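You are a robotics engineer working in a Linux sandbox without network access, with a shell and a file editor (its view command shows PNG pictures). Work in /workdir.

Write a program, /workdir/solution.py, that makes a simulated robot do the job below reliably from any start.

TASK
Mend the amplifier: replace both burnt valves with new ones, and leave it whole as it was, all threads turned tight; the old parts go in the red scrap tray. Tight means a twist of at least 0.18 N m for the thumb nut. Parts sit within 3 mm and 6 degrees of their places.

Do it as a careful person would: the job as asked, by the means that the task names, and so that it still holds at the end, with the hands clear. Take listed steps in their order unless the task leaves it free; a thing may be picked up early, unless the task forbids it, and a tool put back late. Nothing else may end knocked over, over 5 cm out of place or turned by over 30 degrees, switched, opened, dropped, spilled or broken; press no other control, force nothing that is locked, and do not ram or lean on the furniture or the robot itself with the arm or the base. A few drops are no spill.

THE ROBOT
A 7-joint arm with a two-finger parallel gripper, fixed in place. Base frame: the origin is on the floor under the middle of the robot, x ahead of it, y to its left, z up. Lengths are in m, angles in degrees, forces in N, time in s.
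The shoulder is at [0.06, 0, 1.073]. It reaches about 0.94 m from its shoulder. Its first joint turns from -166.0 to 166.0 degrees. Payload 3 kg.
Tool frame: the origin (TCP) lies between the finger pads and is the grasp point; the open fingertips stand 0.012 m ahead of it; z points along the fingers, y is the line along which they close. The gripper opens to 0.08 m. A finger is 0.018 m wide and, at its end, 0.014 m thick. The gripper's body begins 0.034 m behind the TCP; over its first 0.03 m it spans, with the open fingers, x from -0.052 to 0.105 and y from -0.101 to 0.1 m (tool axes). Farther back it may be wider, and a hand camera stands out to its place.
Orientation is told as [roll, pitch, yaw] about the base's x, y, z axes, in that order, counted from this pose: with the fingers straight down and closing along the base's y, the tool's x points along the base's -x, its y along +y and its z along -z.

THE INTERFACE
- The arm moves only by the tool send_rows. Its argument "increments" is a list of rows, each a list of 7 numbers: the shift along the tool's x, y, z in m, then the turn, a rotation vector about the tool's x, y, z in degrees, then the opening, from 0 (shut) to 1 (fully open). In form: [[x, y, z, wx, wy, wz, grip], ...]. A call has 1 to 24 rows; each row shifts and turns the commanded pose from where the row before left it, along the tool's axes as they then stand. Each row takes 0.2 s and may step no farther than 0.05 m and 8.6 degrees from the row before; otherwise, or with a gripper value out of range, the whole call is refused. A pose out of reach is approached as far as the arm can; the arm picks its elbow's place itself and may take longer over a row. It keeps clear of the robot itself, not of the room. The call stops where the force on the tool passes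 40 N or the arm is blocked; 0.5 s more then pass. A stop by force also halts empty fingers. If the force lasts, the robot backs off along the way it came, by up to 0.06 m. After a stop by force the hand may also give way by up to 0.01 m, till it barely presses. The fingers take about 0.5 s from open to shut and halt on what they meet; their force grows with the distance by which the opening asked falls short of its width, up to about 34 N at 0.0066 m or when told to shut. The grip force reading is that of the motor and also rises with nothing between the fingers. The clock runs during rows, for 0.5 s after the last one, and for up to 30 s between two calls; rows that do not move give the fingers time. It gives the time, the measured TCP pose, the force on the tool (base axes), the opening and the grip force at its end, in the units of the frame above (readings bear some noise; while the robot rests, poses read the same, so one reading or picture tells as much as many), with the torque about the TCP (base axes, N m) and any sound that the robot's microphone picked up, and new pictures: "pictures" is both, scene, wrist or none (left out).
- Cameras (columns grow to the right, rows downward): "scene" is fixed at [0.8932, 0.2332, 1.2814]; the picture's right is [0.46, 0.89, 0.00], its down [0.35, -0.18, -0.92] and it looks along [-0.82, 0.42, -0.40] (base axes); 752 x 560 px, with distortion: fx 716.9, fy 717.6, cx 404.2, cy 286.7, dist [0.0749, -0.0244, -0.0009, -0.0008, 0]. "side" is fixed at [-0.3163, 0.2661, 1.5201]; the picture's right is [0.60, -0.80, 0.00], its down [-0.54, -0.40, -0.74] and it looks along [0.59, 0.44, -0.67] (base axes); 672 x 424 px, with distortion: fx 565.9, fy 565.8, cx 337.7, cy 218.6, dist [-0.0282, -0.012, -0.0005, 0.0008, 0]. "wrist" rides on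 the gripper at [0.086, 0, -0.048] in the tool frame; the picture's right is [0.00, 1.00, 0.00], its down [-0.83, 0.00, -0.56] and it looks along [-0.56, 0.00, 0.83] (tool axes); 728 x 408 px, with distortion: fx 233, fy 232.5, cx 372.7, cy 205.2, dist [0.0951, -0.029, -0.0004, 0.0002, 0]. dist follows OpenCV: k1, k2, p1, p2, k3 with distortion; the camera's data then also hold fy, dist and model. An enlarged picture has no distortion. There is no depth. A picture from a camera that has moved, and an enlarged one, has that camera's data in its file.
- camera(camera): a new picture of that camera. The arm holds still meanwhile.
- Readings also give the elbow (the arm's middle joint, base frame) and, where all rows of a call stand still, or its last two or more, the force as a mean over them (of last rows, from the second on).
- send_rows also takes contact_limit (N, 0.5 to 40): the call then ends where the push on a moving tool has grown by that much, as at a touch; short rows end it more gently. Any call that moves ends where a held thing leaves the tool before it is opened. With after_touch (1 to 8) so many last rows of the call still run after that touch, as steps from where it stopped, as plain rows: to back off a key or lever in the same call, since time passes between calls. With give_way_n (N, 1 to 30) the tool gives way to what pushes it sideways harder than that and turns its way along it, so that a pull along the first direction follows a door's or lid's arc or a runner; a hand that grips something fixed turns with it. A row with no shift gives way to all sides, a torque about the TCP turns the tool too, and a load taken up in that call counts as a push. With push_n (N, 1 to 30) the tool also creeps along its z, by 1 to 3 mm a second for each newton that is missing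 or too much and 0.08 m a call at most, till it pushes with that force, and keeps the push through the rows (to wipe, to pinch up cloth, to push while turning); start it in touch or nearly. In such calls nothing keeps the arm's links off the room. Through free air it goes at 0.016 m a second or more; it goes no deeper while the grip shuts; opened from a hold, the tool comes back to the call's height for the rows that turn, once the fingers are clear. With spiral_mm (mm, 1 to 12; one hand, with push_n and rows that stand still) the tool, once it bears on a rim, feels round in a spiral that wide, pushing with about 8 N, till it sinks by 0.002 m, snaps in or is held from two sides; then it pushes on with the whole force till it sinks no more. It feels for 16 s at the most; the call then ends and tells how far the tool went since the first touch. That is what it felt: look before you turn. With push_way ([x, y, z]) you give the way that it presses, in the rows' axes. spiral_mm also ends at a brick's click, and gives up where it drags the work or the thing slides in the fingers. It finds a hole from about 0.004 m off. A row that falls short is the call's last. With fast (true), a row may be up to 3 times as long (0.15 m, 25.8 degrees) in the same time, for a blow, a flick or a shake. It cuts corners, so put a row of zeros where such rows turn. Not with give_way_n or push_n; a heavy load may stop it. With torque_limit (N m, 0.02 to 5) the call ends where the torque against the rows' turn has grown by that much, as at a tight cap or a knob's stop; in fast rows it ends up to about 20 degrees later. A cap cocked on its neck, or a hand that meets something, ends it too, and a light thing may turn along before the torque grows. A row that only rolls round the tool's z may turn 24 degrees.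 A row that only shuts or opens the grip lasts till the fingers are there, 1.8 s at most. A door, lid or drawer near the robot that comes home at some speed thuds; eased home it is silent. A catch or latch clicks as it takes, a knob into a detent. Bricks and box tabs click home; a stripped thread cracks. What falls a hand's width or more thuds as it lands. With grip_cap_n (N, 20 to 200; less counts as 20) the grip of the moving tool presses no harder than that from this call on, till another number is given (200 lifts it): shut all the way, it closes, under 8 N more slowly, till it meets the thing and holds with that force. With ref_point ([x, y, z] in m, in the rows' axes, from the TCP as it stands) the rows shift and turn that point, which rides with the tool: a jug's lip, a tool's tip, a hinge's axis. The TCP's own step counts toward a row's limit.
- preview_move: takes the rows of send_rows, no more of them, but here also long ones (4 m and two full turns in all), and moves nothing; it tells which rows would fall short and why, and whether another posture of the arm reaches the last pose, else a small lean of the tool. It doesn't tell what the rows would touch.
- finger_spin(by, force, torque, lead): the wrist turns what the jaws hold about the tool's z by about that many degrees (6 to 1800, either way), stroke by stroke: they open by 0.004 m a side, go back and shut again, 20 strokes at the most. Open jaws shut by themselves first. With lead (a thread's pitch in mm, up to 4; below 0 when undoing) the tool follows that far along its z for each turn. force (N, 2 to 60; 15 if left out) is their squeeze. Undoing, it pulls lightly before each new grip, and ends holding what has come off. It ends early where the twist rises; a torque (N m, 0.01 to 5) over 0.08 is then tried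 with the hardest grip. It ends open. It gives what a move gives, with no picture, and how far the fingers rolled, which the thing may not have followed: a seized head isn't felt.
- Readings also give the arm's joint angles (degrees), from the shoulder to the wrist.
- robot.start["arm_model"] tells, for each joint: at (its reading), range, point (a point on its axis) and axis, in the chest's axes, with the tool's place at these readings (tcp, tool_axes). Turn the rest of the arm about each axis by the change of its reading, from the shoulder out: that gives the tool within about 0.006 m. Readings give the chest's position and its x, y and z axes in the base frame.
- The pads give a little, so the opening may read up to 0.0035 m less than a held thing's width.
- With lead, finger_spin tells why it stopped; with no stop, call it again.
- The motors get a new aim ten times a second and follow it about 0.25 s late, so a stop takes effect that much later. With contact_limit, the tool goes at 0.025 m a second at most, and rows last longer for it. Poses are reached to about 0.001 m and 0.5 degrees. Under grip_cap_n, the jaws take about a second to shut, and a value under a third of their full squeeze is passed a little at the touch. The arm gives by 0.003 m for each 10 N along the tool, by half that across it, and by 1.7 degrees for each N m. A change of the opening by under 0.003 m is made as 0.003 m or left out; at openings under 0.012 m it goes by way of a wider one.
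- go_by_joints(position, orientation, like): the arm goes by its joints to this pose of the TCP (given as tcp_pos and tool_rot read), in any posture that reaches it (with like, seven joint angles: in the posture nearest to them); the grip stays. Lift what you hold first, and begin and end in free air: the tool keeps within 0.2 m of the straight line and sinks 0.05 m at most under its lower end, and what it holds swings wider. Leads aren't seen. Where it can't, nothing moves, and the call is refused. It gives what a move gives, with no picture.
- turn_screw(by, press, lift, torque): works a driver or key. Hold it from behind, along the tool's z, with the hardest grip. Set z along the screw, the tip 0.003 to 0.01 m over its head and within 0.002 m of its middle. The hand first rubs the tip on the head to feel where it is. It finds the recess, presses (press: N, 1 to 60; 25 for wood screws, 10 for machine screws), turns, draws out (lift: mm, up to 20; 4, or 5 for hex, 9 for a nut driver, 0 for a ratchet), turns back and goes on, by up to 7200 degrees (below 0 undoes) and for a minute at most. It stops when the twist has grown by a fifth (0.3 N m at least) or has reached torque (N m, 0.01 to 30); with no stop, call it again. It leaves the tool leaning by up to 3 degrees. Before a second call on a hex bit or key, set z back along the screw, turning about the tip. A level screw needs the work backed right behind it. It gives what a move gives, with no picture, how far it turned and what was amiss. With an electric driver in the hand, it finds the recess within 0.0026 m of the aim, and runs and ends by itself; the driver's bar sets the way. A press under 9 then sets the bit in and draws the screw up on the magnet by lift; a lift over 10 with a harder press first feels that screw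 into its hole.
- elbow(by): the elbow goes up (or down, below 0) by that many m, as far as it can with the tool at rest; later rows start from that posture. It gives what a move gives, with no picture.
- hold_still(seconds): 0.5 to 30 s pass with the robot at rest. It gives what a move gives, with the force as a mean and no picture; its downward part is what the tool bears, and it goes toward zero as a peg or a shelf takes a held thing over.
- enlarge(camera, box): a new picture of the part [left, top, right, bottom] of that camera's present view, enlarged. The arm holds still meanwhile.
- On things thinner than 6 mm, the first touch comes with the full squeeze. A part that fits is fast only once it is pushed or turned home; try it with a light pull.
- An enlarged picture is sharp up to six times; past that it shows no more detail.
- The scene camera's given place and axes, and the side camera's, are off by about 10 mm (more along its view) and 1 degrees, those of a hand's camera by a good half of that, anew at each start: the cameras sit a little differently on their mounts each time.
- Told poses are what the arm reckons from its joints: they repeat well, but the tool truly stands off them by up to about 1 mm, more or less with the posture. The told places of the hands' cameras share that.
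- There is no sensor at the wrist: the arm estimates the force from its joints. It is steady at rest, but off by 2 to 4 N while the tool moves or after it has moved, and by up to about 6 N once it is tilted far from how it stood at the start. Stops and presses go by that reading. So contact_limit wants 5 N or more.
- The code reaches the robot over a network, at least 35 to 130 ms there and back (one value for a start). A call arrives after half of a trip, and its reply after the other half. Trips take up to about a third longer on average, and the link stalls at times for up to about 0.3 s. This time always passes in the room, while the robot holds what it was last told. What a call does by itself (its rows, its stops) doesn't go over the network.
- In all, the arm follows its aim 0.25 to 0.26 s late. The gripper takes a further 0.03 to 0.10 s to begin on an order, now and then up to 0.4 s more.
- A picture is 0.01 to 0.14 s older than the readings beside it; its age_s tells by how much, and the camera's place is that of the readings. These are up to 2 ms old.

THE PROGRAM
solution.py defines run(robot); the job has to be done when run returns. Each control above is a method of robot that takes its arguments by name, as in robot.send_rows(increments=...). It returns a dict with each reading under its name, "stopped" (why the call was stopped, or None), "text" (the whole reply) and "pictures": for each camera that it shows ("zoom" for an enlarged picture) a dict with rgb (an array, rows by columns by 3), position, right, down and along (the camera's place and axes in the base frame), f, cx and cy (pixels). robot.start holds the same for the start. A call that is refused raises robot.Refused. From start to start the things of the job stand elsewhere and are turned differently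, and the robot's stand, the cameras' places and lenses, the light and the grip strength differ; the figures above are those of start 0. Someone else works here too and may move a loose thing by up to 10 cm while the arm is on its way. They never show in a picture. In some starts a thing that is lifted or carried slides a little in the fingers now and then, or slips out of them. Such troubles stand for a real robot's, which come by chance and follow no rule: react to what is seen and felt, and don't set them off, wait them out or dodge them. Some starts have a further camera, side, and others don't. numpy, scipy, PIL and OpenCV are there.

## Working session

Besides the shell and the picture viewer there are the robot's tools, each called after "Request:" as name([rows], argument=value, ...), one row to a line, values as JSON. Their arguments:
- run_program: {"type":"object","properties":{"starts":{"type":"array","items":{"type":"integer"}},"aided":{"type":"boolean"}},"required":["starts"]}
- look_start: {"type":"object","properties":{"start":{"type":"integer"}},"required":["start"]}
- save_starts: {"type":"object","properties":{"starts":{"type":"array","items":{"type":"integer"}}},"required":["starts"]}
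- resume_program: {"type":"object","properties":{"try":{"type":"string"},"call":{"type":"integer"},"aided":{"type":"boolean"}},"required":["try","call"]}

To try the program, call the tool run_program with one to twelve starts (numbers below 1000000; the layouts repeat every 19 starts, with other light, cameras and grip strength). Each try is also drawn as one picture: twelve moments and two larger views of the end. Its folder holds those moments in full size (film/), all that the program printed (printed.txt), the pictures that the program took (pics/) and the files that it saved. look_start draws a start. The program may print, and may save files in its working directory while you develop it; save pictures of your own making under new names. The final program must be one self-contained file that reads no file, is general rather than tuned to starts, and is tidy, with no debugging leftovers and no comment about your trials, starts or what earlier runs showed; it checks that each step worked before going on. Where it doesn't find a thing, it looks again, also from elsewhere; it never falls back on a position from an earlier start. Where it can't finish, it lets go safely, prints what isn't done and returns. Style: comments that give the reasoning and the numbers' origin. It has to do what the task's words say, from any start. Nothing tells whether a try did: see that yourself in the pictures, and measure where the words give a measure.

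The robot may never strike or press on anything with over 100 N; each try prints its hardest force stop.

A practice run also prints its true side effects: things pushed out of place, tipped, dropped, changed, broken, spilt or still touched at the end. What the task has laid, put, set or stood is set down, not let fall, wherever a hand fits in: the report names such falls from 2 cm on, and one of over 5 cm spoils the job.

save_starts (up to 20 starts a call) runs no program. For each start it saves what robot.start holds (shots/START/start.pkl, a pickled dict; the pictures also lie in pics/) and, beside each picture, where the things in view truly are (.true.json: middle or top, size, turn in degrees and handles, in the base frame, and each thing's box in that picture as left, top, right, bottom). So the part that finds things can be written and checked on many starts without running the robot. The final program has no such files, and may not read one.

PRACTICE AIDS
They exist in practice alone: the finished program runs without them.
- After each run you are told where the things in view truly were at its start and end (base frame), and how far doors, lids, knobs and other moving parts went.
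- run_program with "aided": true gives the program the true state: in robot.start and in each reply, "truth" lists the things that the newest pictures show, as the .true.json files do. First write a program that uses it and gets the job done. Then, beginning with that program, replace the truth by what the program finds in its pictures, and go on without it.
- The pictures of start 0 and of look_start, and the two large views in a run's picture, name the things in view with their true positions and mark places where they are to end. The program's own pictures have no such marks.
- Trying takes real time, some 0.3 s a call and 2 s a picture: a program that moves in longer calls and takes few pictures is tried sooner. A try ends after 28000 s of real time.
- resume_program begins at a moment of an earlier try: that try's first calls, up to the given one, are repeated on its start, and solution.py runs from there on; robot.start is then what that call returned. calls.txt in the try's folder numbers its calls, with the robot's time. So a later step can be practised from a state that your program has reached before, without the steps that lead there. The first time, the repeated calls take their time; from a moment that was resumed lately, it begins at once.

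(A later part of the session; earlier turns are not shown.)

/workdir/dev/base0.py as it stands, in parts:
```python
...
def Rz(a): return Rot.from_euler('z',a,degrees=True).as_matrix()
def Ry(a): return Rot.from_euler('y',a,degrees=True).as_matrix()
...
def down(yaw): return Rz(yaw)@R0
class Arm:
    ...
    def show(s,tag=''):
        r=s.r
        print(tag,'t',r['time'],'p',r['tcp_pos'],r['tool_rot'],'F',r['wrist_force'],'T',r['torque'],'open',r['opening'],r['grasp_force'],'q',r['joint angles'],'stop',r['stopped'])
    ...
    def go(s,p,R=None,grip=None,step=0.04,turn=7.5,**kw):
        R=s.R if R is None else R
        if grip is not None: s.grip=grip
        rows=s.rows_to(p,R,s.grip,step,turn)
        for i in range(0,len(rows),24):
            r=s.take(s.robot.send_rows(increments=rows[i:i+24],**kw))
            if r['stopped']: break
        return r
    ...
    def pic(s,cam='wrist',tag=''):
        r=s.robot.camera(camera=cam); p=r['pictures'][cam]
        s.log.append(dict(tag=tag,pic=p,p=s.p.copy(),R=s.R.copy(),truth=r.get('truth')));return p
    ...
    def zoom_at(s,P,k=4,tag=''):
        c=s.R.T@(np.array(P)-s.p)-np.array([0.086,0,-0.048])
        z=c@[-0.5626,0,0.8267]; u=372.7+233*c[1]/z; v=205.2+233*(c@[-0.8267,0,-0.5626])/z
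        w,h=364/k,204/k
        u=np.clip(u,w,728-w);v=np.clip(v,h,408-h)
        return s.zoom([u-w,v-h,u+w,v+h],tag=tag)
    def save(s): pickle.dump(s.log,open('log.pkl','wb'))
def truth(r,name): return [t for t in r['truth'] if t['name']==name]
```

View /workdir/pics/a.png

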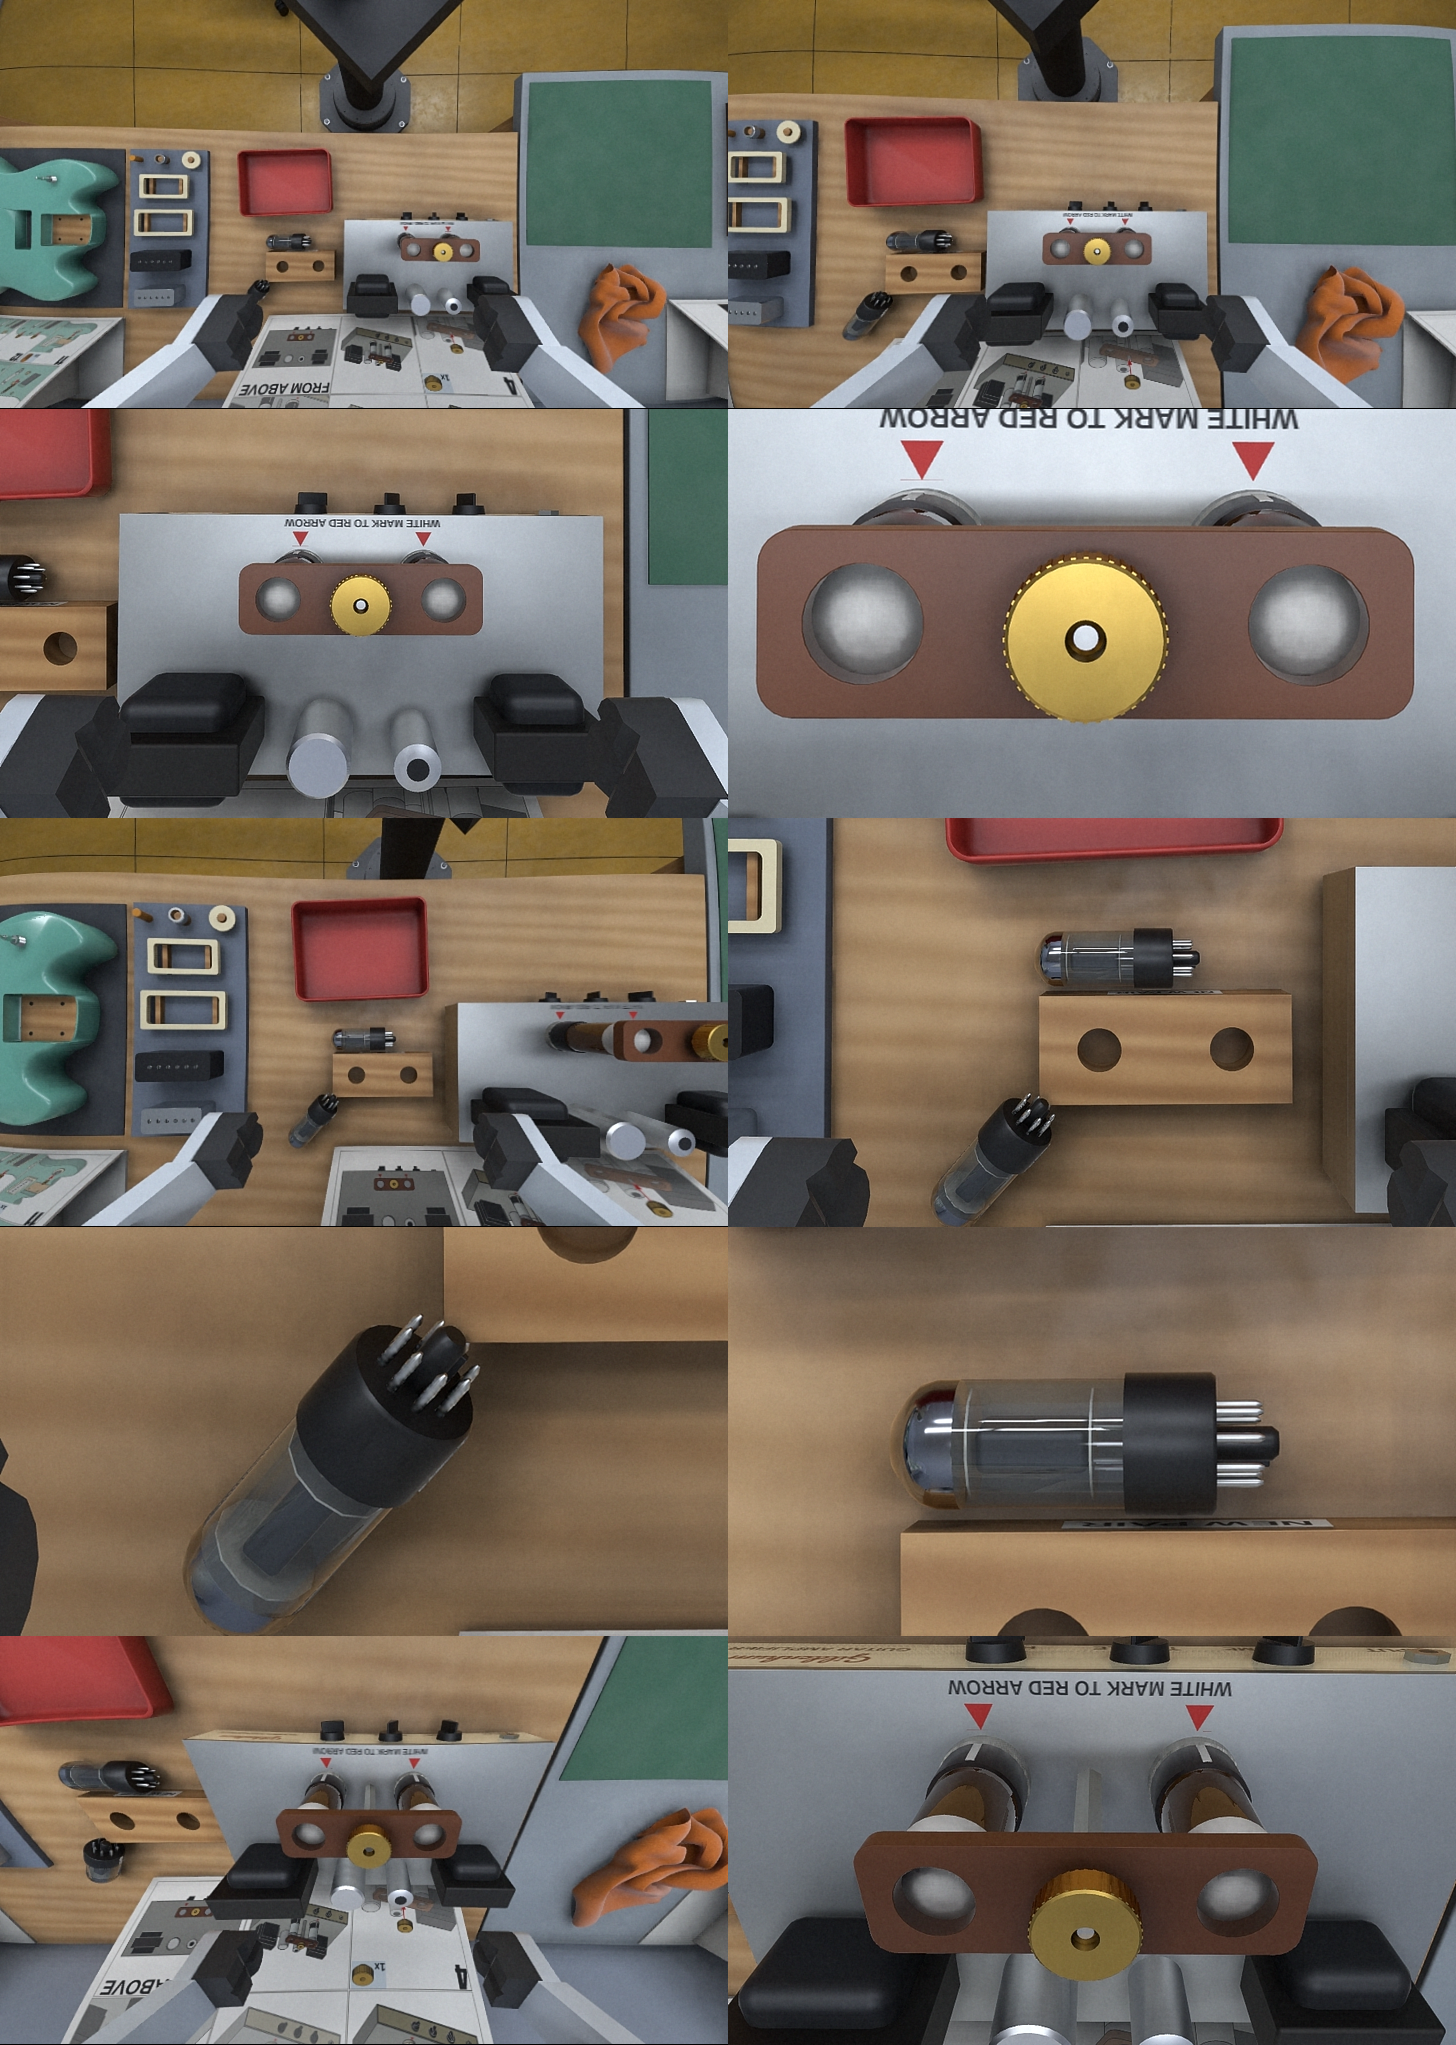

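View /workdir/runs/003_start13/film.png

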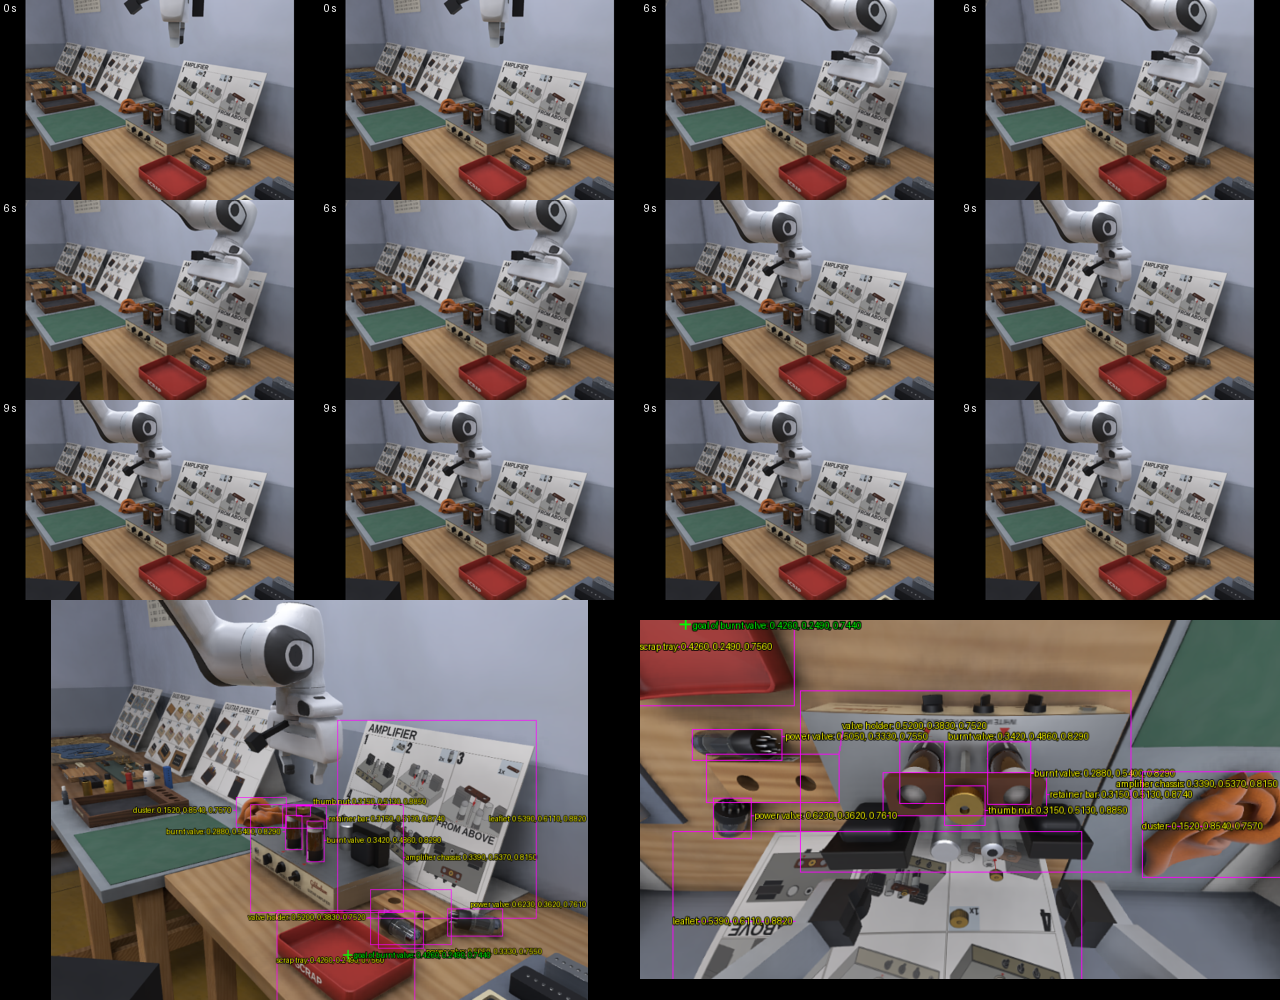

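```bash
cd /workdir/dev; cat > e2.py <<'EOF'
def run(robot):
    a=Arm(robot)
    nut=np.array(truth(robot.start,'thumb nut')[0]['centre']); yaw=truth(robot.start,'retainer bar')[0]['yaw']
    A=Rz(yaw); O=np.array([nut[0],nut[1],0.74])
    W=lambda x,y,z: O+A@[x,y,z]
    def view(T,h,back,k):
        d=T-np.array([0.06,0,0]); az=np.degrees(np.arctan2(d[1],d[0])); r=np.hypot(d[0],d[1])
        rr=min(r-back,0.66)
        C=np.array([0.06,0,0.74+h])+Rz(az)@[rr,0,0]
        tilt=np.degrees(np.arctan2(r-rr,h))
        R=down(az)@Ry(34-tilt-8)
        a.go(C-R@[0.086,0,-0.048],R);a.show()
        a.pic(); a.zoom_at(T,k)
    view(W(0.15,0,0),0.47,0.05,1.6)
    view(W(0.28,0.05,0),0.36,0.0,2.2)
    view(W(0.0,0.0,0.1),0.40,0.12,2.2)
    a.save()
EOF
cat base0.py e2.py > ../solution.py
```

```text
(no output)
```

Request:
run_program(starts=[0,1,2,3,4,5,6,7,8,9], aided=true)

```text
start 0: the program ran to its end; ended at 7 s after 9 calls; force stops 0; side effects: none; picture: runs/004_start0/film.png
truly, at the start (base frame, m): retainer bar middle [0.06, 0.685, 0.874], turned 0.0 degrees; power valve middle [0.316, 0.687, 0.755], turned 76.0 degrees; power valve middle [0.37, 0.802, 0.755], turned 82.0 degrees; thumb nut middle [0.06, 0.685, 0.885], turned 0.0 degrees; burnt valve middle [0.022, 0.685, 0.829], turned 0.0 degrees; burnt valve middle [0.098, 0.685, 0.829], turned 0.0 degrees; red scrap tray top [0.327, 0.574, 0.744], turned 173.0 degrees; switch washer middle [0.504, 0.536, 0.756], turned 0.0 degrees
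truly, at the end (base frame, m): retainer bar middle [0.06, 0.685, 0.874], turned 0.0 degrees; power valve middle [0.316, 0.687, 0.755], turned 76.0 degrees; power valve middle [0.37, 0.802, 0.755], turned 82.0 degrees; thumb nut middle [0.06, 0.685, 0.885], turned 0.0 degrees; burnt valve middle [0.022, 0.685, 0.829], turned 0.0 degrees; burnt valve middle [0.098, 0.685, 0.829], turned 0.0 degrees; red scrap tray top [0.327, 0.574, 0.744], turned 173.0 degrees; amplifier chassis middle [0.06, 0.72, 0.815], turned 0.0 degrees; leaflet middle [0.169, 0.917, 0.882], turned 1.0 degrees; scrap tray middle [0.327, 0.574, 0.756], turned -7.0 degrees; valve holder middle [0.335, 0.737, 0.752], turned 0.0 degrees
 t 3.3 p [0.2328, 0.6578, 1.1317] [-1.0, 18.2, 69.7] F [0.8, -3.0, 0.6] T [0.27, -0.05, 0.07] open 0.0801 0.1 q [70.1, 53.6, 17.6, 25.4, -12.7, 120.2, 8.5] stop None
 t 5.0 p [0.3241, 0.6906, 1.0448] [-0.2, 6.6, 69.1] F [0.0, -1.3, 0.8] T [0.15, -0.11, -0.05] open 0.0801 0.1 q [63.9, 46.1, 9.9, 52.5, -7.1, 88.5, 2.7] stop None
 t 7.1 p [0.0598, 0.6416, 1.0769] [0.1, 9.3, 90.1] F [-0.2, -0.8, 0.3] T [-0.07, -0.06, -0.09] open 0.0801 0.0 q [73.4, 23.7, 20.6, 85.0, -7.7, 82.0, 4.7] stop None

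start 1: the program ran to its end; ended at 6 s after 9 calls; force stops 0; side effects: none; picture: runs/004_start1/film.png
truly, at the start (base frame, m): retainer bar middle [0.562, 0.477, 0.874], turned -45.0 degrees; power valve middle [0.88, 0.284, 0.755], turned 129.0 degrees; power valve middle [0.796, 0.255, 0.755], turned 36.0 degrees; thumb nut middle [0.562, 0.477, 0.885], turned -45.0 degrees; burnt valve middle [0.535, 0.504, 0.829], turned -45.0 degrees; burnt valve middle [0.589, 0.45, 0.829], turned -45.0 degrees; red scrap tray top [0.693, 0.179, 0.744], turned 140.0 degrees; amplifier chassis middle [0.587, 0.502, 0.815], turned -45.0 degrees
truly, at the end (base frame, m): retainer bar middle [0.562, 0.477, 0.874], turned -45.0 degrees; power valve middle [0.88, 0.284, 0.755], turned 129.0 degrees; power valve middle [0.796, 0.255, 0.755], turned 36.0 degrees; thumb nut middle [0.562, 0.477, 0.885], turned -45.0 degrees; burnt valve middle [0.535, 0.504, 0.829], turned -45.0 degrees; burnt valve middle [0.589, 0.45, 0.829], turned -45.0 degrees; red scrap tray top [0.693, 0.179, 0.744], turned 140.0 degrees; amplifier chassis middle [0.587, 0.502, 0.815], turned -45.0 degrees; leaflet middle [0.789, 0.569, 0.882], turned -46.0 degrees; valve holder middle [0.79, 0.346, 0.752], turned -59.0 degrees
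 t 2.3 p [0.6365, 0.3762, 1.1297] [-0.8, 16.5, 26.3] F [-1.5, 0.0, -0.5] T [0.16, -0.33, 0.09] open 0.0801 0.1 q [33.3, 51.6, -1.8, 28.3, 2.5, 116.6, 6.3] stop None
 t 3.9 p [0.7411, 0.2903, 1.0453] [0.1, 5.1, 23.0] F [0.2, -0.5, 1.5] T [0.25, -0.01, -0.09] open 0.0801 0.2 q [26.5, 44.2, -6.1, 55.6, 4.2, 85.5, -1.6] stop None
 t 6.0 p [0.5306, 0.4474, 1.078] [-0.1, 9.0, 43.5] F [0.5, -1.4, 0.0] T [0.24, 0.0, -0.08] open 0.0801 0.0 q [41.7, 23.9, 2.3, 82.9, -1.0, 82.2, 0.6] stop None

start 2: the program ran to its end; ended at 7 s after 9 calls; force stops 0; side effects: none; picture: runs/004_start2/film.png
truly, at the start (base frame, m): retainer bar middle [0.785, 0.09, 0.874], turned -90.0 degrees; power valve middle [0.881, -0.281, 0.755], turned 75.0 degrees; power valve middle [0.786, -0.24, 0.755], turned -9.0 degrees; thumb nut middle [0.785, 0.09, 0.885], turned -90.0 degrees; burnt valve middle [0.785, 0.128, 0.829], turned -90.0 degrees; burnt valve middle [0.785, 0.052, 0.829], turned -90.0 degrees; red scrap tray top [0.683, -0.224, 0.744], turned 94.0 degrees
truly, at the end (base frame, m): retainer bar middle [0.785, 0.09, 0.874], turned -90.0 degrees; power valve middle [0.881, -0.281, 0.755], turned 75.0 degrees; power valve middle [0.786, -0.24, 0.755], turned -9.0 degrees; thumb nut middle [0.785, 0.09, 0.885], turned -90.0 degrees; burnt valve middle [0.785, 0.128, 0.829], turned -90.0 degrees; burnt valve middle [0.785, 0.052, 0.829], turned -90.0 degrees; red scrap tray top [0.683, -0.224, 0.744], turned 94.0 degrees; amplifier chassis middle [0.82, 0.09, 0.815], turned -90.0 degrees; leaflet middle [1.01, -0.024, 0.882], turned -90.0 degrees; valve holder middle [0.84, -0.198, 0.752], turned -89.0 degrees
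 t 2.5 p [0.7433, -0.0769, 1.1394] [0.2, 15.6, -4.0] F [0.2, -0.7, 0.2] T [-0.05, -0.08, 0.0] open 0.08 0.1 q [-6.4, 50.6, 0.4, 28.7, -0.8, 116.3, -2.3] stop None
 t 4.4 p [0.7795, -0.176, 1.0465] [-0.1, 5.1, -13.7] F [0.8, 0.4, 0.7] T [-0.04, 0.0, -0.07] open 0.08 0.0 q [-12.9, 44.2, -1.6, 55.3, 0.9, 85.6, -0.4] stop None
 t 6.7 p [0.7434, 0.0832, 1.0771] [-0.3, 9.2, 6.9] F [0.9, -1.6, -0.3] T [0.06, 0.01, 0.0] open 0.08 0.2 q [3.3, 33.3, 5.5, 68.4, -3.2, 87.7, 1.6] stop None

start 3: the program ran to its end; ended at 9 s after 9 calls; force stops 0; side effects: none; picture: runs/004_start3/film.png
truly, at the start (base frame, m): retainer bar middle [0.456, 0.442, 0.874], turned -45.0 degrees; power valve middle [0.66, 0.26, 0.756], turned 34.0 degrees; power valve middle [0.758, 0.252, 0.755], turned 114.0 degrees; thumb nut middle [0.456, 0.442, 0.885], turned -45.0 degrees; burnt valve middle [0.429, 0.469, 0.829], turned -45.0 degrees; burnt valve middle [0.483, 0.415, 0.829], turned -45.0 degrees; red scrap tray top [0.571, 0.171, 0.744], turned 119.0 degrees; amplifier chassis middle [0.481, 0.467, 0.815], turned -45.0 degrees
truly, at the end (base frame, m): retainer bar middle [0.456, 0.442, 0.874], turned -45.0 degrees; power valve middle [0.66, 0.26, 0.756], turned 34.0 degrees; power valve middle [0.758, 0.252, 0.755], turned 114.0 degrees; thumb nut middle [0.456, 0.442, 0.885], turned -45.0 degrees; burnt valve middle [0.429, 0.469, 0.829], turned -45.0 degrees; burnt valve middle [0.483, 0.415, 0.829], turned -45.0 degrees; red scrap tray top [0.571, 0.171, 0.744], turned 119.0 degrees; amplifier chassis middle [0.481, 0.467, 0.815], turned -45.0 degrees; leaflet middle [0.711, 0.503, 0.882], turned -46.0 degrees; valve holder middle [0.682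, 0.302, 0.752], turned -41.0 degrees; scrap tray middle [0.571, 0.171, 0.756], turned -61.0 degrees
 t 3.1 p [0.574, 0.3448, 1.1369] [-0.2, 19.6, 33.9] F [-0.6, 0.8, 0.5] T [0.11, 0.14, 0.41] open 0.08 0.1 q [42.4, 27.0, -11.9, 69.3, 4.3, 103.9, -2.8] stop None
 t 5.2 p [0.6898, 0.3031, 1.0456] [0.0, 21.1, 25.6] F [1.2, 0.5, 1.7] T [0.1, 0.1, 0.12] open 0.08 0.0 q [28.5, 61.5, -11.3, 23.3, 9.3, 116.6, -1.7] stop None
 t 8.8 p [0.4277, 0.4086, 1.0786] [0.2, 9.6, 48.2] F [-1.0, -0.1, 0.8] T [-0.15, 0.02, 0.16] open 0.08 0.1 q [49.2, 5.7, -1.3, 108.4, 0.3, 75.5, -0.4] stop None

start 4: the program ran to its end; ended at 7 s after 9 calls; force stops 0; side effects: none; picture: runs/004_start4/film.png
truly, at the start (base frame, m): retainer bar middle [0.527, 0.513, 0.874], turned -45.0 degrees; power valve middle [0.433, 0.475, 0.755], turned 170.0 degrees; power valve middle [0.83, 0.349, 0.755], turned -147.0 degrees; thumb nut middle [0.527, 0.513, 0.885], turned -45.0 degrees; burnt valve middle [0.5, 0.54, 0.829], turned -45.0 degrees; burnt valve middle [0.554, 0.486, 0.829], turned -45.0 degrees; red scrap tray top [0.628, 0.25, 0.744], turned 141.0 degrees
truly, at the end (base frame, m): retainer bar middle [0.527, 0.513, 0.874], turned -45.0 degrees; power valve middle [0.433, 0.475, 0.755], turned 170.0 degrees; power valve middle [0.83, 0.349, 0.755], turned -147.0 degrees; thumb nut middle [0.527, 0.513, 0.885], turned -45.0 degrees; burnt valve middle [0.5, 0.54, 0.829], turned -45.0 degrees; burnt valve middle [0.554, 0.486, 0.829], turned -45.0 degrees; red scrap tray top [0.628, 0.25, 0.744], turned 141.0 degrees; amplifier chassis middle [0.551, 0.537, 0.815], turned -45.0 degrees; leaflet middle [0.731, 0.624, 0.882], turned -45.0 degrees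; scrap tray middle [0.628, 0.25, 0.756], turned -39.0 degrees; valve holder middle [0.758, 0.355, 0.752], turned -45.0 degrees
 t 3.3 p [0.6257, 0.3775, 1.1324] [-0.6, 18.1, 31.9] F [0.4, 0.3, 0.7] T [0.08, 0.0, -0.05] open 0.0799 0.0 q [28.8, 51.3, 15.3, 29.2, -11.2, 118.4, 4.7] stop None
 t 4.8 p [0.7204, 0.3308, 1.0427] [0.3, 7.5, 27.0] F [0.1, -0.2, 1.0] T [0.18, -0.03, -0.13] open 0.0799 0.1 q [20.5, 47.4, 11.7, 50.6, -8.0, 90.2, 2.6] stop None
 t 6.8 p [0.4996, 0.4811, 1.0761] [-0.4, 9.1, 47.1] F [0.9, -0.6, -1.0] T [0.2, 0.09, -0.03] open 0.0799 0.1 q [31.5, 25.8, 20.7, 82.2, -8.7, 82.8, 5.6] stop None

start 5: the program ran to its end; ended at 7 s after 9 calls; force stops 0; side effects: none; picture: runs/004_start5/film.png
truly, at the start (base frame, m): retainer bar middle [0.103, 0.654, 0.874], turned -45.0 degrees; power valve middle [0.431, 0.473, 0.755], turned -153.0 degrees; power valve middle [0.38, 0.535, 0.755], turned -4.0 degrees; thumb nut middle [0.103, 0.654, 0.885], turned -45.0 degrees; burnt valve middle [0.076, 0.681, 0.829], turned -45.0 degrees; burnt valve middle [0.129, 0.627, 0.829], turned -45.0 degrees; red scrap tray top [0.217, 0.366, 0.744], turned 140.0 degrees; scrap tray middle [0.217, 0.366, 0.756], turned -40.0 degrees
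truly, at the end (base frame, m): retainer bar middle [0.103, 0.654, 0.874], turned -45.0 degrees; power valve middle [0.431, 0.473, 0.755], turned -153.0 degrees; power valve middle [0.38, 0.535, 0.755], turned -4.0 degrees; thumb nut middle [0.103, 0.654, 0.885], turned -45.0 degrees; burnt valve middle [0.076, 0.681, 0.829], turned -45.0 degrees; burnt valve middle [0.129, 0.627, 0.829], turned -45.0 degrees; red scrap tray top [0.217, 0.366, 0.744], turned 140.0 degrees; amplifier chassis middle [0.127, 0.679, 0.815], turned -45.0 degrees; leaflet middle [0.351, 0.725, 0.882], turned -45.0 degrees; valve holder middle [0.327, 0.498, 0.752], turned -45.0 degrees; scrap tray middle [0.217, 0.366, 0.756], turned -40.0 degrees
 t 2.8 p [0.2135, 0.5615, 1.1357] [0.0, 20.1, 75.1] F [-1.0, 1.0, -2.0] T [-0.44, -0.21, 0.09] open 0.0799 0.0 q [75.8, 18.4, -1.2, 81.7, 0.2, 100.0, -0.6] stop None
 t 4.7 p [0.3629, 0.5409, 1.0196] [0.3, 25.8, 60.7] F [-1.5, 2.1, -1.9] T [-0.42, -0.09, 0.09] open 0.0799 0.0 q [66.9, 33.2, -8.5, 76.4, 4.1, 96.5, -2.5] stop None
 t 7.0 p [0.1004, 0.6111, 1.0778] [-0.3, 9.6, 86.2] F [-0.5, 2.4, -0.9] T [-0.39, -0.14, 0.05] open 0.0799 0.1 q [85.0, 17.0, 1.5, 93.1, -0.7, 79.5, 0.5] stop None

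start 6: the program ran to its end; ended at 8 s after 9 calls; force stops 0; side effects: none; picture: runs/004_start6/film.png
truly, at the start (base frame, m): retainer bar middle [0.244, 0.583, 0.874], turned -45.0 degrees; power valve middle [0.444, 0.376, 0.755], turned -141.0 degrees; power valve middle [0.6, 0.408, 0.755], turned 115.0 degrees; thumb nut middle [0.244, 0.583, 0.885], turned -45.0 degrees; burnt valve middle [0.217, 0.61, 0.829], turned -45.0 degrees; burnt valve middle [0.271, 0.556, 0.829], turned -45.0 degrees; red scrap tray top [0.372, 0.292, 0.744], turned 137.0 degrees
truly, at the end (base frame, m): retainer bar middle [0.244, 0.583, 0.874], turned -45.0 degrees; power valve middle [0.444, 0.376, 0.755], turned -141.0 degrees; power valve middle [0.6, 0.408, 0.755], turned 115.0 degrees; thumb nut middle [0.244, 0.583, 0.885], turned -45.0 degrees; burnt valve middle [0.217, 0.61, 0.829], turned -45.0 degrees; burnt valve middle [0.271, 0.556, 0.829], turned -45.0 degrees; red scrap tray top [0.372, 0.292, 0.744], turned 137.0 degrees; amplifier chassis middle [0.269, 0.608, 0.815], turned -45.0 degrees; leaflet middle [0.474, 0.671, 0.882], turned -45.0 degrees; valve holder middle [0.475, 0.426, 0.752], turned -45.0 degrees; scrap tray middle [0.372, 0.292, 0.756], turned -43.0 degrees
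 t 2.6 p [0.3583, 0.489, 1.1362] [-0.1, 19.9, 58.9] F [0.9, -1.0, 0.7] T [0.08, 0.04, -0.18] open 0.0802 0.0 q [45.7, 16.8, 15.4, 84.7, -3.7, 98.9, 2.4] stop None
 t 4.6 p [0.5163, 0.4605, 1.0182] [0.0, 26.0, 45.1] F [0.7, -0.7, 0.8] T [0.03, 0.05, -0.04] open 0.0802 0.0 q [39.5, 40.7, 9.1, 64.3, -4.8, 101.5, 2.7] stop None
 t 7.2 p [0.2314, 0.542, 1.079] [0.1, 9.4, 72.4] F [0.7, -0.1, 0.3] T [0.05, 0.11, 0.01] open 0.0802 0.1 q [50.4, 9.5, 23.5, 104.3, -3.5, 76.4, 2.6] stop None

start 7: the program ran to its end; ended at 6 s after 9 calls; force stops 0; side effects: none; picture: runs/004_start7/film.png
truly, at the start (base frame, m): retainer bar middle [0.315, 0.513, 0.874], turned -45.0 degrees; power valve middle [0.588, 0.299, 0.755], turned -63.0 degrees; power valve middle [0.555, 0.354, 0.793], turned -71.0 degrees; thumb nut middle [0.315, 0.513, 0.885], turned -45.0 degrees; burnt valve middle [0.288, 0.54, 0.829], turned -45.0 degrees; burnt valve middle [0.342, 0.486, 0.829], turned -45.0 degrees; red scrap tray top [0.44, 0.238, 0.744], turned 141.0 degrees; scrap tray middle [0.44, 0.238, 0.756], turned -39.0 degrees; switch washer middle [0.523, 0.093, 0.756], turned -45.0 degrees; small pickup ring middle [0.592, 0.097, 0.757], turned 45.0 degrees; switch nut middle [0.56, 0.057, 0.758], turned -45.0 degrees; valve holder middle [0.544, 0.386, 0.752], turned -71.0 degrees; large pickup ring middle [0.64, 0.145, 0.757], turned 45.0 degrees; parts board middle [0.648, 0.153, 0.749], turned -45.0 degrees; switch tip middle [0.591, 0.025, 0.756], turned -45.0 degrees; bridge pickup middle [0.689, 0.194, 0.761], turned 45.0 degrees
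truly, at the end (base frame, m): retainer bar middle [0.315, 0.513, 0.874], turned -45.0 degrees; power valve middle [0.588, 0.299, 0.755], turned -63.0 degrees; power valve middle [0.555, 0.354, 0.793], turned -71.0 degrees; thumb nut middle [0.315, 0.513, 0.885], turned -45.0 degrees; burnt valve middle [0.288, 0.54, 0.829], turned -45.0 degrees; burnt valve middle [0.342, 0.486, 0.829], turned -45.0 degrees; red scrap tray top [0.44, 0.238, 0.744], turned 141.0 degrees; amplifier chassis middle [0.339, 0.537, 0.815], turned -45.0 degrees; leaflet middle [0.583, 0.566, 0.882], turned -46.0 degrees; valve holder middle [0.544, 0.386, 0.752], turned -71.0 degrees; scrap tray middle [0.44, 0.238, 0.756], turned -39.0 degrees
 t 2.0 p [0.4303, 0.4175, 1.1355] [-0.4, 19.9, 48.4] F [-0.4, -0.1, 0.5] T [0.0, -0.22, 0.11] open 0.08 0.0 q [39.1, 13.6, 10.9, 88.9, -2.4, 97.7, 1.7] stop None
 t 3.9 p [0.5939, 0.3832, 1.0178] [0.5, 25.9, 35.8] F [0.2, 0.1, 0.2] T [0.19, 0.03, 0.17] open 0.08 0.2 q [32.5, 43.1, 5.1, 59.9, -2.5, 103.0, 1.4] stop None
 t 6.2 p [0.2955, 0.4749, 1.0796] [-0.3, 9.4, 63.7] F [1.3, 0.0, 0.5] T [0.21, 0.0, 0.01] open 0.08 0.1 q [44.2, 2.3, 19.8, 112.9, -1.0, 74.4, 0.7] stop None

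start 8: the program ran to its end; ended at 7 s after 9 calls; force stops 0; side effects: none; picture: runs/004_start8/film.png
truly, at the start (base frame, m): retainer bar middle [0.492, 0.548, 0.874], turned -45.0 degrees; power valve middle [0.735, 0.332, 0.755], turned 45.0 degrees; power valve middle [0.807, 0.353, 0.755], turned -171.0 degrees; thumb nut middle [0.491, 0.548, 0.885], turned -45.0 degrees; burnt valve middle [0.465, 0.575, 0.829], turned -45.0 degrees; burnt valve middle [0.518, 0.521, 0.829], turned -45.0 degrees; red scrap tray top [0.614, 0.275, 0.744], turned 129.0 degrees
truly, at the end (base frame, m): retainer bar middle [0.492, 0.548, 0.874], turned -45.0 degrees; power valve middle [0.735, 0.332, 0.755], turned 45.0 degrees; power valve middle [0.807, 0.353, 0.755], turned -171.0 degrees; thumb nut middle [0.491, 0.548, 0.885], turned -45.0 degrees; burnt valve middle [0.465, 0.575, 0.829], turned -45.0 degrees; burnt valve middle [0.518, 0.521, 0.829], turned -45.0 degrees; red scrap tray top [0.614, 0.275, 0.744], turned 129.0 degrees; amplifier chassis middle [0.516, 0.573, 0.815], turned -45.0 degrees; leaflet middle [0.695, 0.659, 0.882], turned -45.0 degrees; valve holder middle [0.719, 0.415, 0.752], turned -47.0 degrees; scrap tray middle [0.614, 0.275, 0.756], turned -51.0 degrees
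 t 3.0 p [0.5735, 0.4469, 1.1312] [-0.7, 18.1, 35.9] F [0.1, -0.2, 0.8] T [0.08, 0.2, 0.05] open 0.08 0.2 q [43.5, 51.5, -8.9, 28.4, 7.5, 118.4, 3.4] stop None
 t 4.7 p [0.6963, 0.3699, 1.0389] [0.3, 9.6, 30.0] F [1.0, 1.3, 1.3] T [-0.07, 0.11, 0.07] open 0.08 0.1 q [35.1, 49.5, -10.5, 47.0, 7.9, 93.6, -2.6] stop None
 t 6.9 p [0.4645, 0.5147, 1.078] [-0.2, 9.1, 51.5] F [0.1, 0.6, 0.2] T [0.05, 0.11, 0.08] open 0.08 0.0 q [55.9, 25.1, -5.2, 81.2, 1.9, 82.8, -0.9] stop None

start 9: the program ran to its end; ended at 7 s after 9 calls; force stops 0; side effects: none; picture: runs/004_start9/film.png
truly, at the start (base frame, m): retainer bar middle [0.103, 0.654, 0.874], turned -45.0 degrees; power valve middle [0.427, 0.496, 0.755], turned -153.0 degrees; power valve middle [0.321, 0.445, 0.755], turned -118.0 degrees; thumb nut middle [0.103, 0.654, 0.885], turned -45.0 degrees; burnt valve middle [0.076, 0.681, 0.829], turned -45.0 degrees; burnt valve middle [0.129, 0.627, 0.829], turned -45.0 degrees; red scrap tray top [0.227, 0.369, 0.744], turned 140.0 degrees; bridge pickup middle [0.477, 0.336, 0.761], turned 45.0 degrees; large pickup ring middle [0.428, 0.286, 0.757], turned 45.0 degrees; small pickup ring middle [0.38, 0.238, 0.757], turned 45.0 degrees; parts board middle [0.436, 0.295, 0.749], turned -45.0 degrees; neck pickup middle [0.523, 0.381, 0.761], turned 45.0 degrees; switch nut middle [0.348, 0.198, 0.758], turned -45.0 degrees; switch washer middle [0.311, 0.235, 0.756], turned -45.0 degrees; switch tip middle [0.379, 0.167, 0.756], turned -45.0 degrees; valve holder middle [0.355, 0.502, 0.752], turned -47.0 degrees
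truly, at the end (base frame, m): retainer bar middle [0.103, 0.654, 0.874], turned -45.0 degrees; power valve middle [0.427, 0.496, 0.755], turned -153.0 degrees; power valve middle [0.321, 0.445, 0.755], turned -118.0 degrees; thumb nut middle [0.103, 0.654, 0.885], turned -45.0 degrees; burnt valve middle [0.076, 0.681, 0.829], turned -45.0 degrees; burnt valve middle [0.129, 0.627, 0.829], turned -45.0 degrees; red scrap tray top [0.227, 0.369, 0.744], turned 140.0 degrees; amplifier chassis middle [0.127, 0.679, 0.815], turned -45.0 degrees; leaflet middle [0.309, 0.76, 0.882], turned -46.0 degrees; valve holder middle [0.355, 0.502, 0.752], turned -47.0 degrees; scrap tray middle [0.227, 0.369, 0.756], turned -40.0 degrees
 t 2.8 p [0.2131, 0.5613, 1.1357] [-0.2, 20.1, 74.8] F [0.1, -1.0, -0.2] T [0.16, -0.09, 0.0] open 0.0799 0.1 q [58.4, 19.3, 20.2, 81.8, -5.4, 100.1, 3.9] stop None
 t 4.5 p [0.3627, 0.5412, 1.0183] [0.4, 25.9, 60.9] F [-1.2, -0.2, 0.3] T [-0.12, -0.16, 0.26] open 0.0799 0.1 q [50.8, 33.8, 13.6, 76.2, -5.8, 96.7, 3.8] stop None
 t 6.7 p [0.1004, 0.6114, 1.0783] [-0.2, 9.4, 86.3] F [0.7, -0.4, -0.6] T [0.06, 0.11, -0.01] open 0.0799 0.0 q [63.3, 18.6, 26.6, 93.1, -8.1, 79.7, 5.2] stop None
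```

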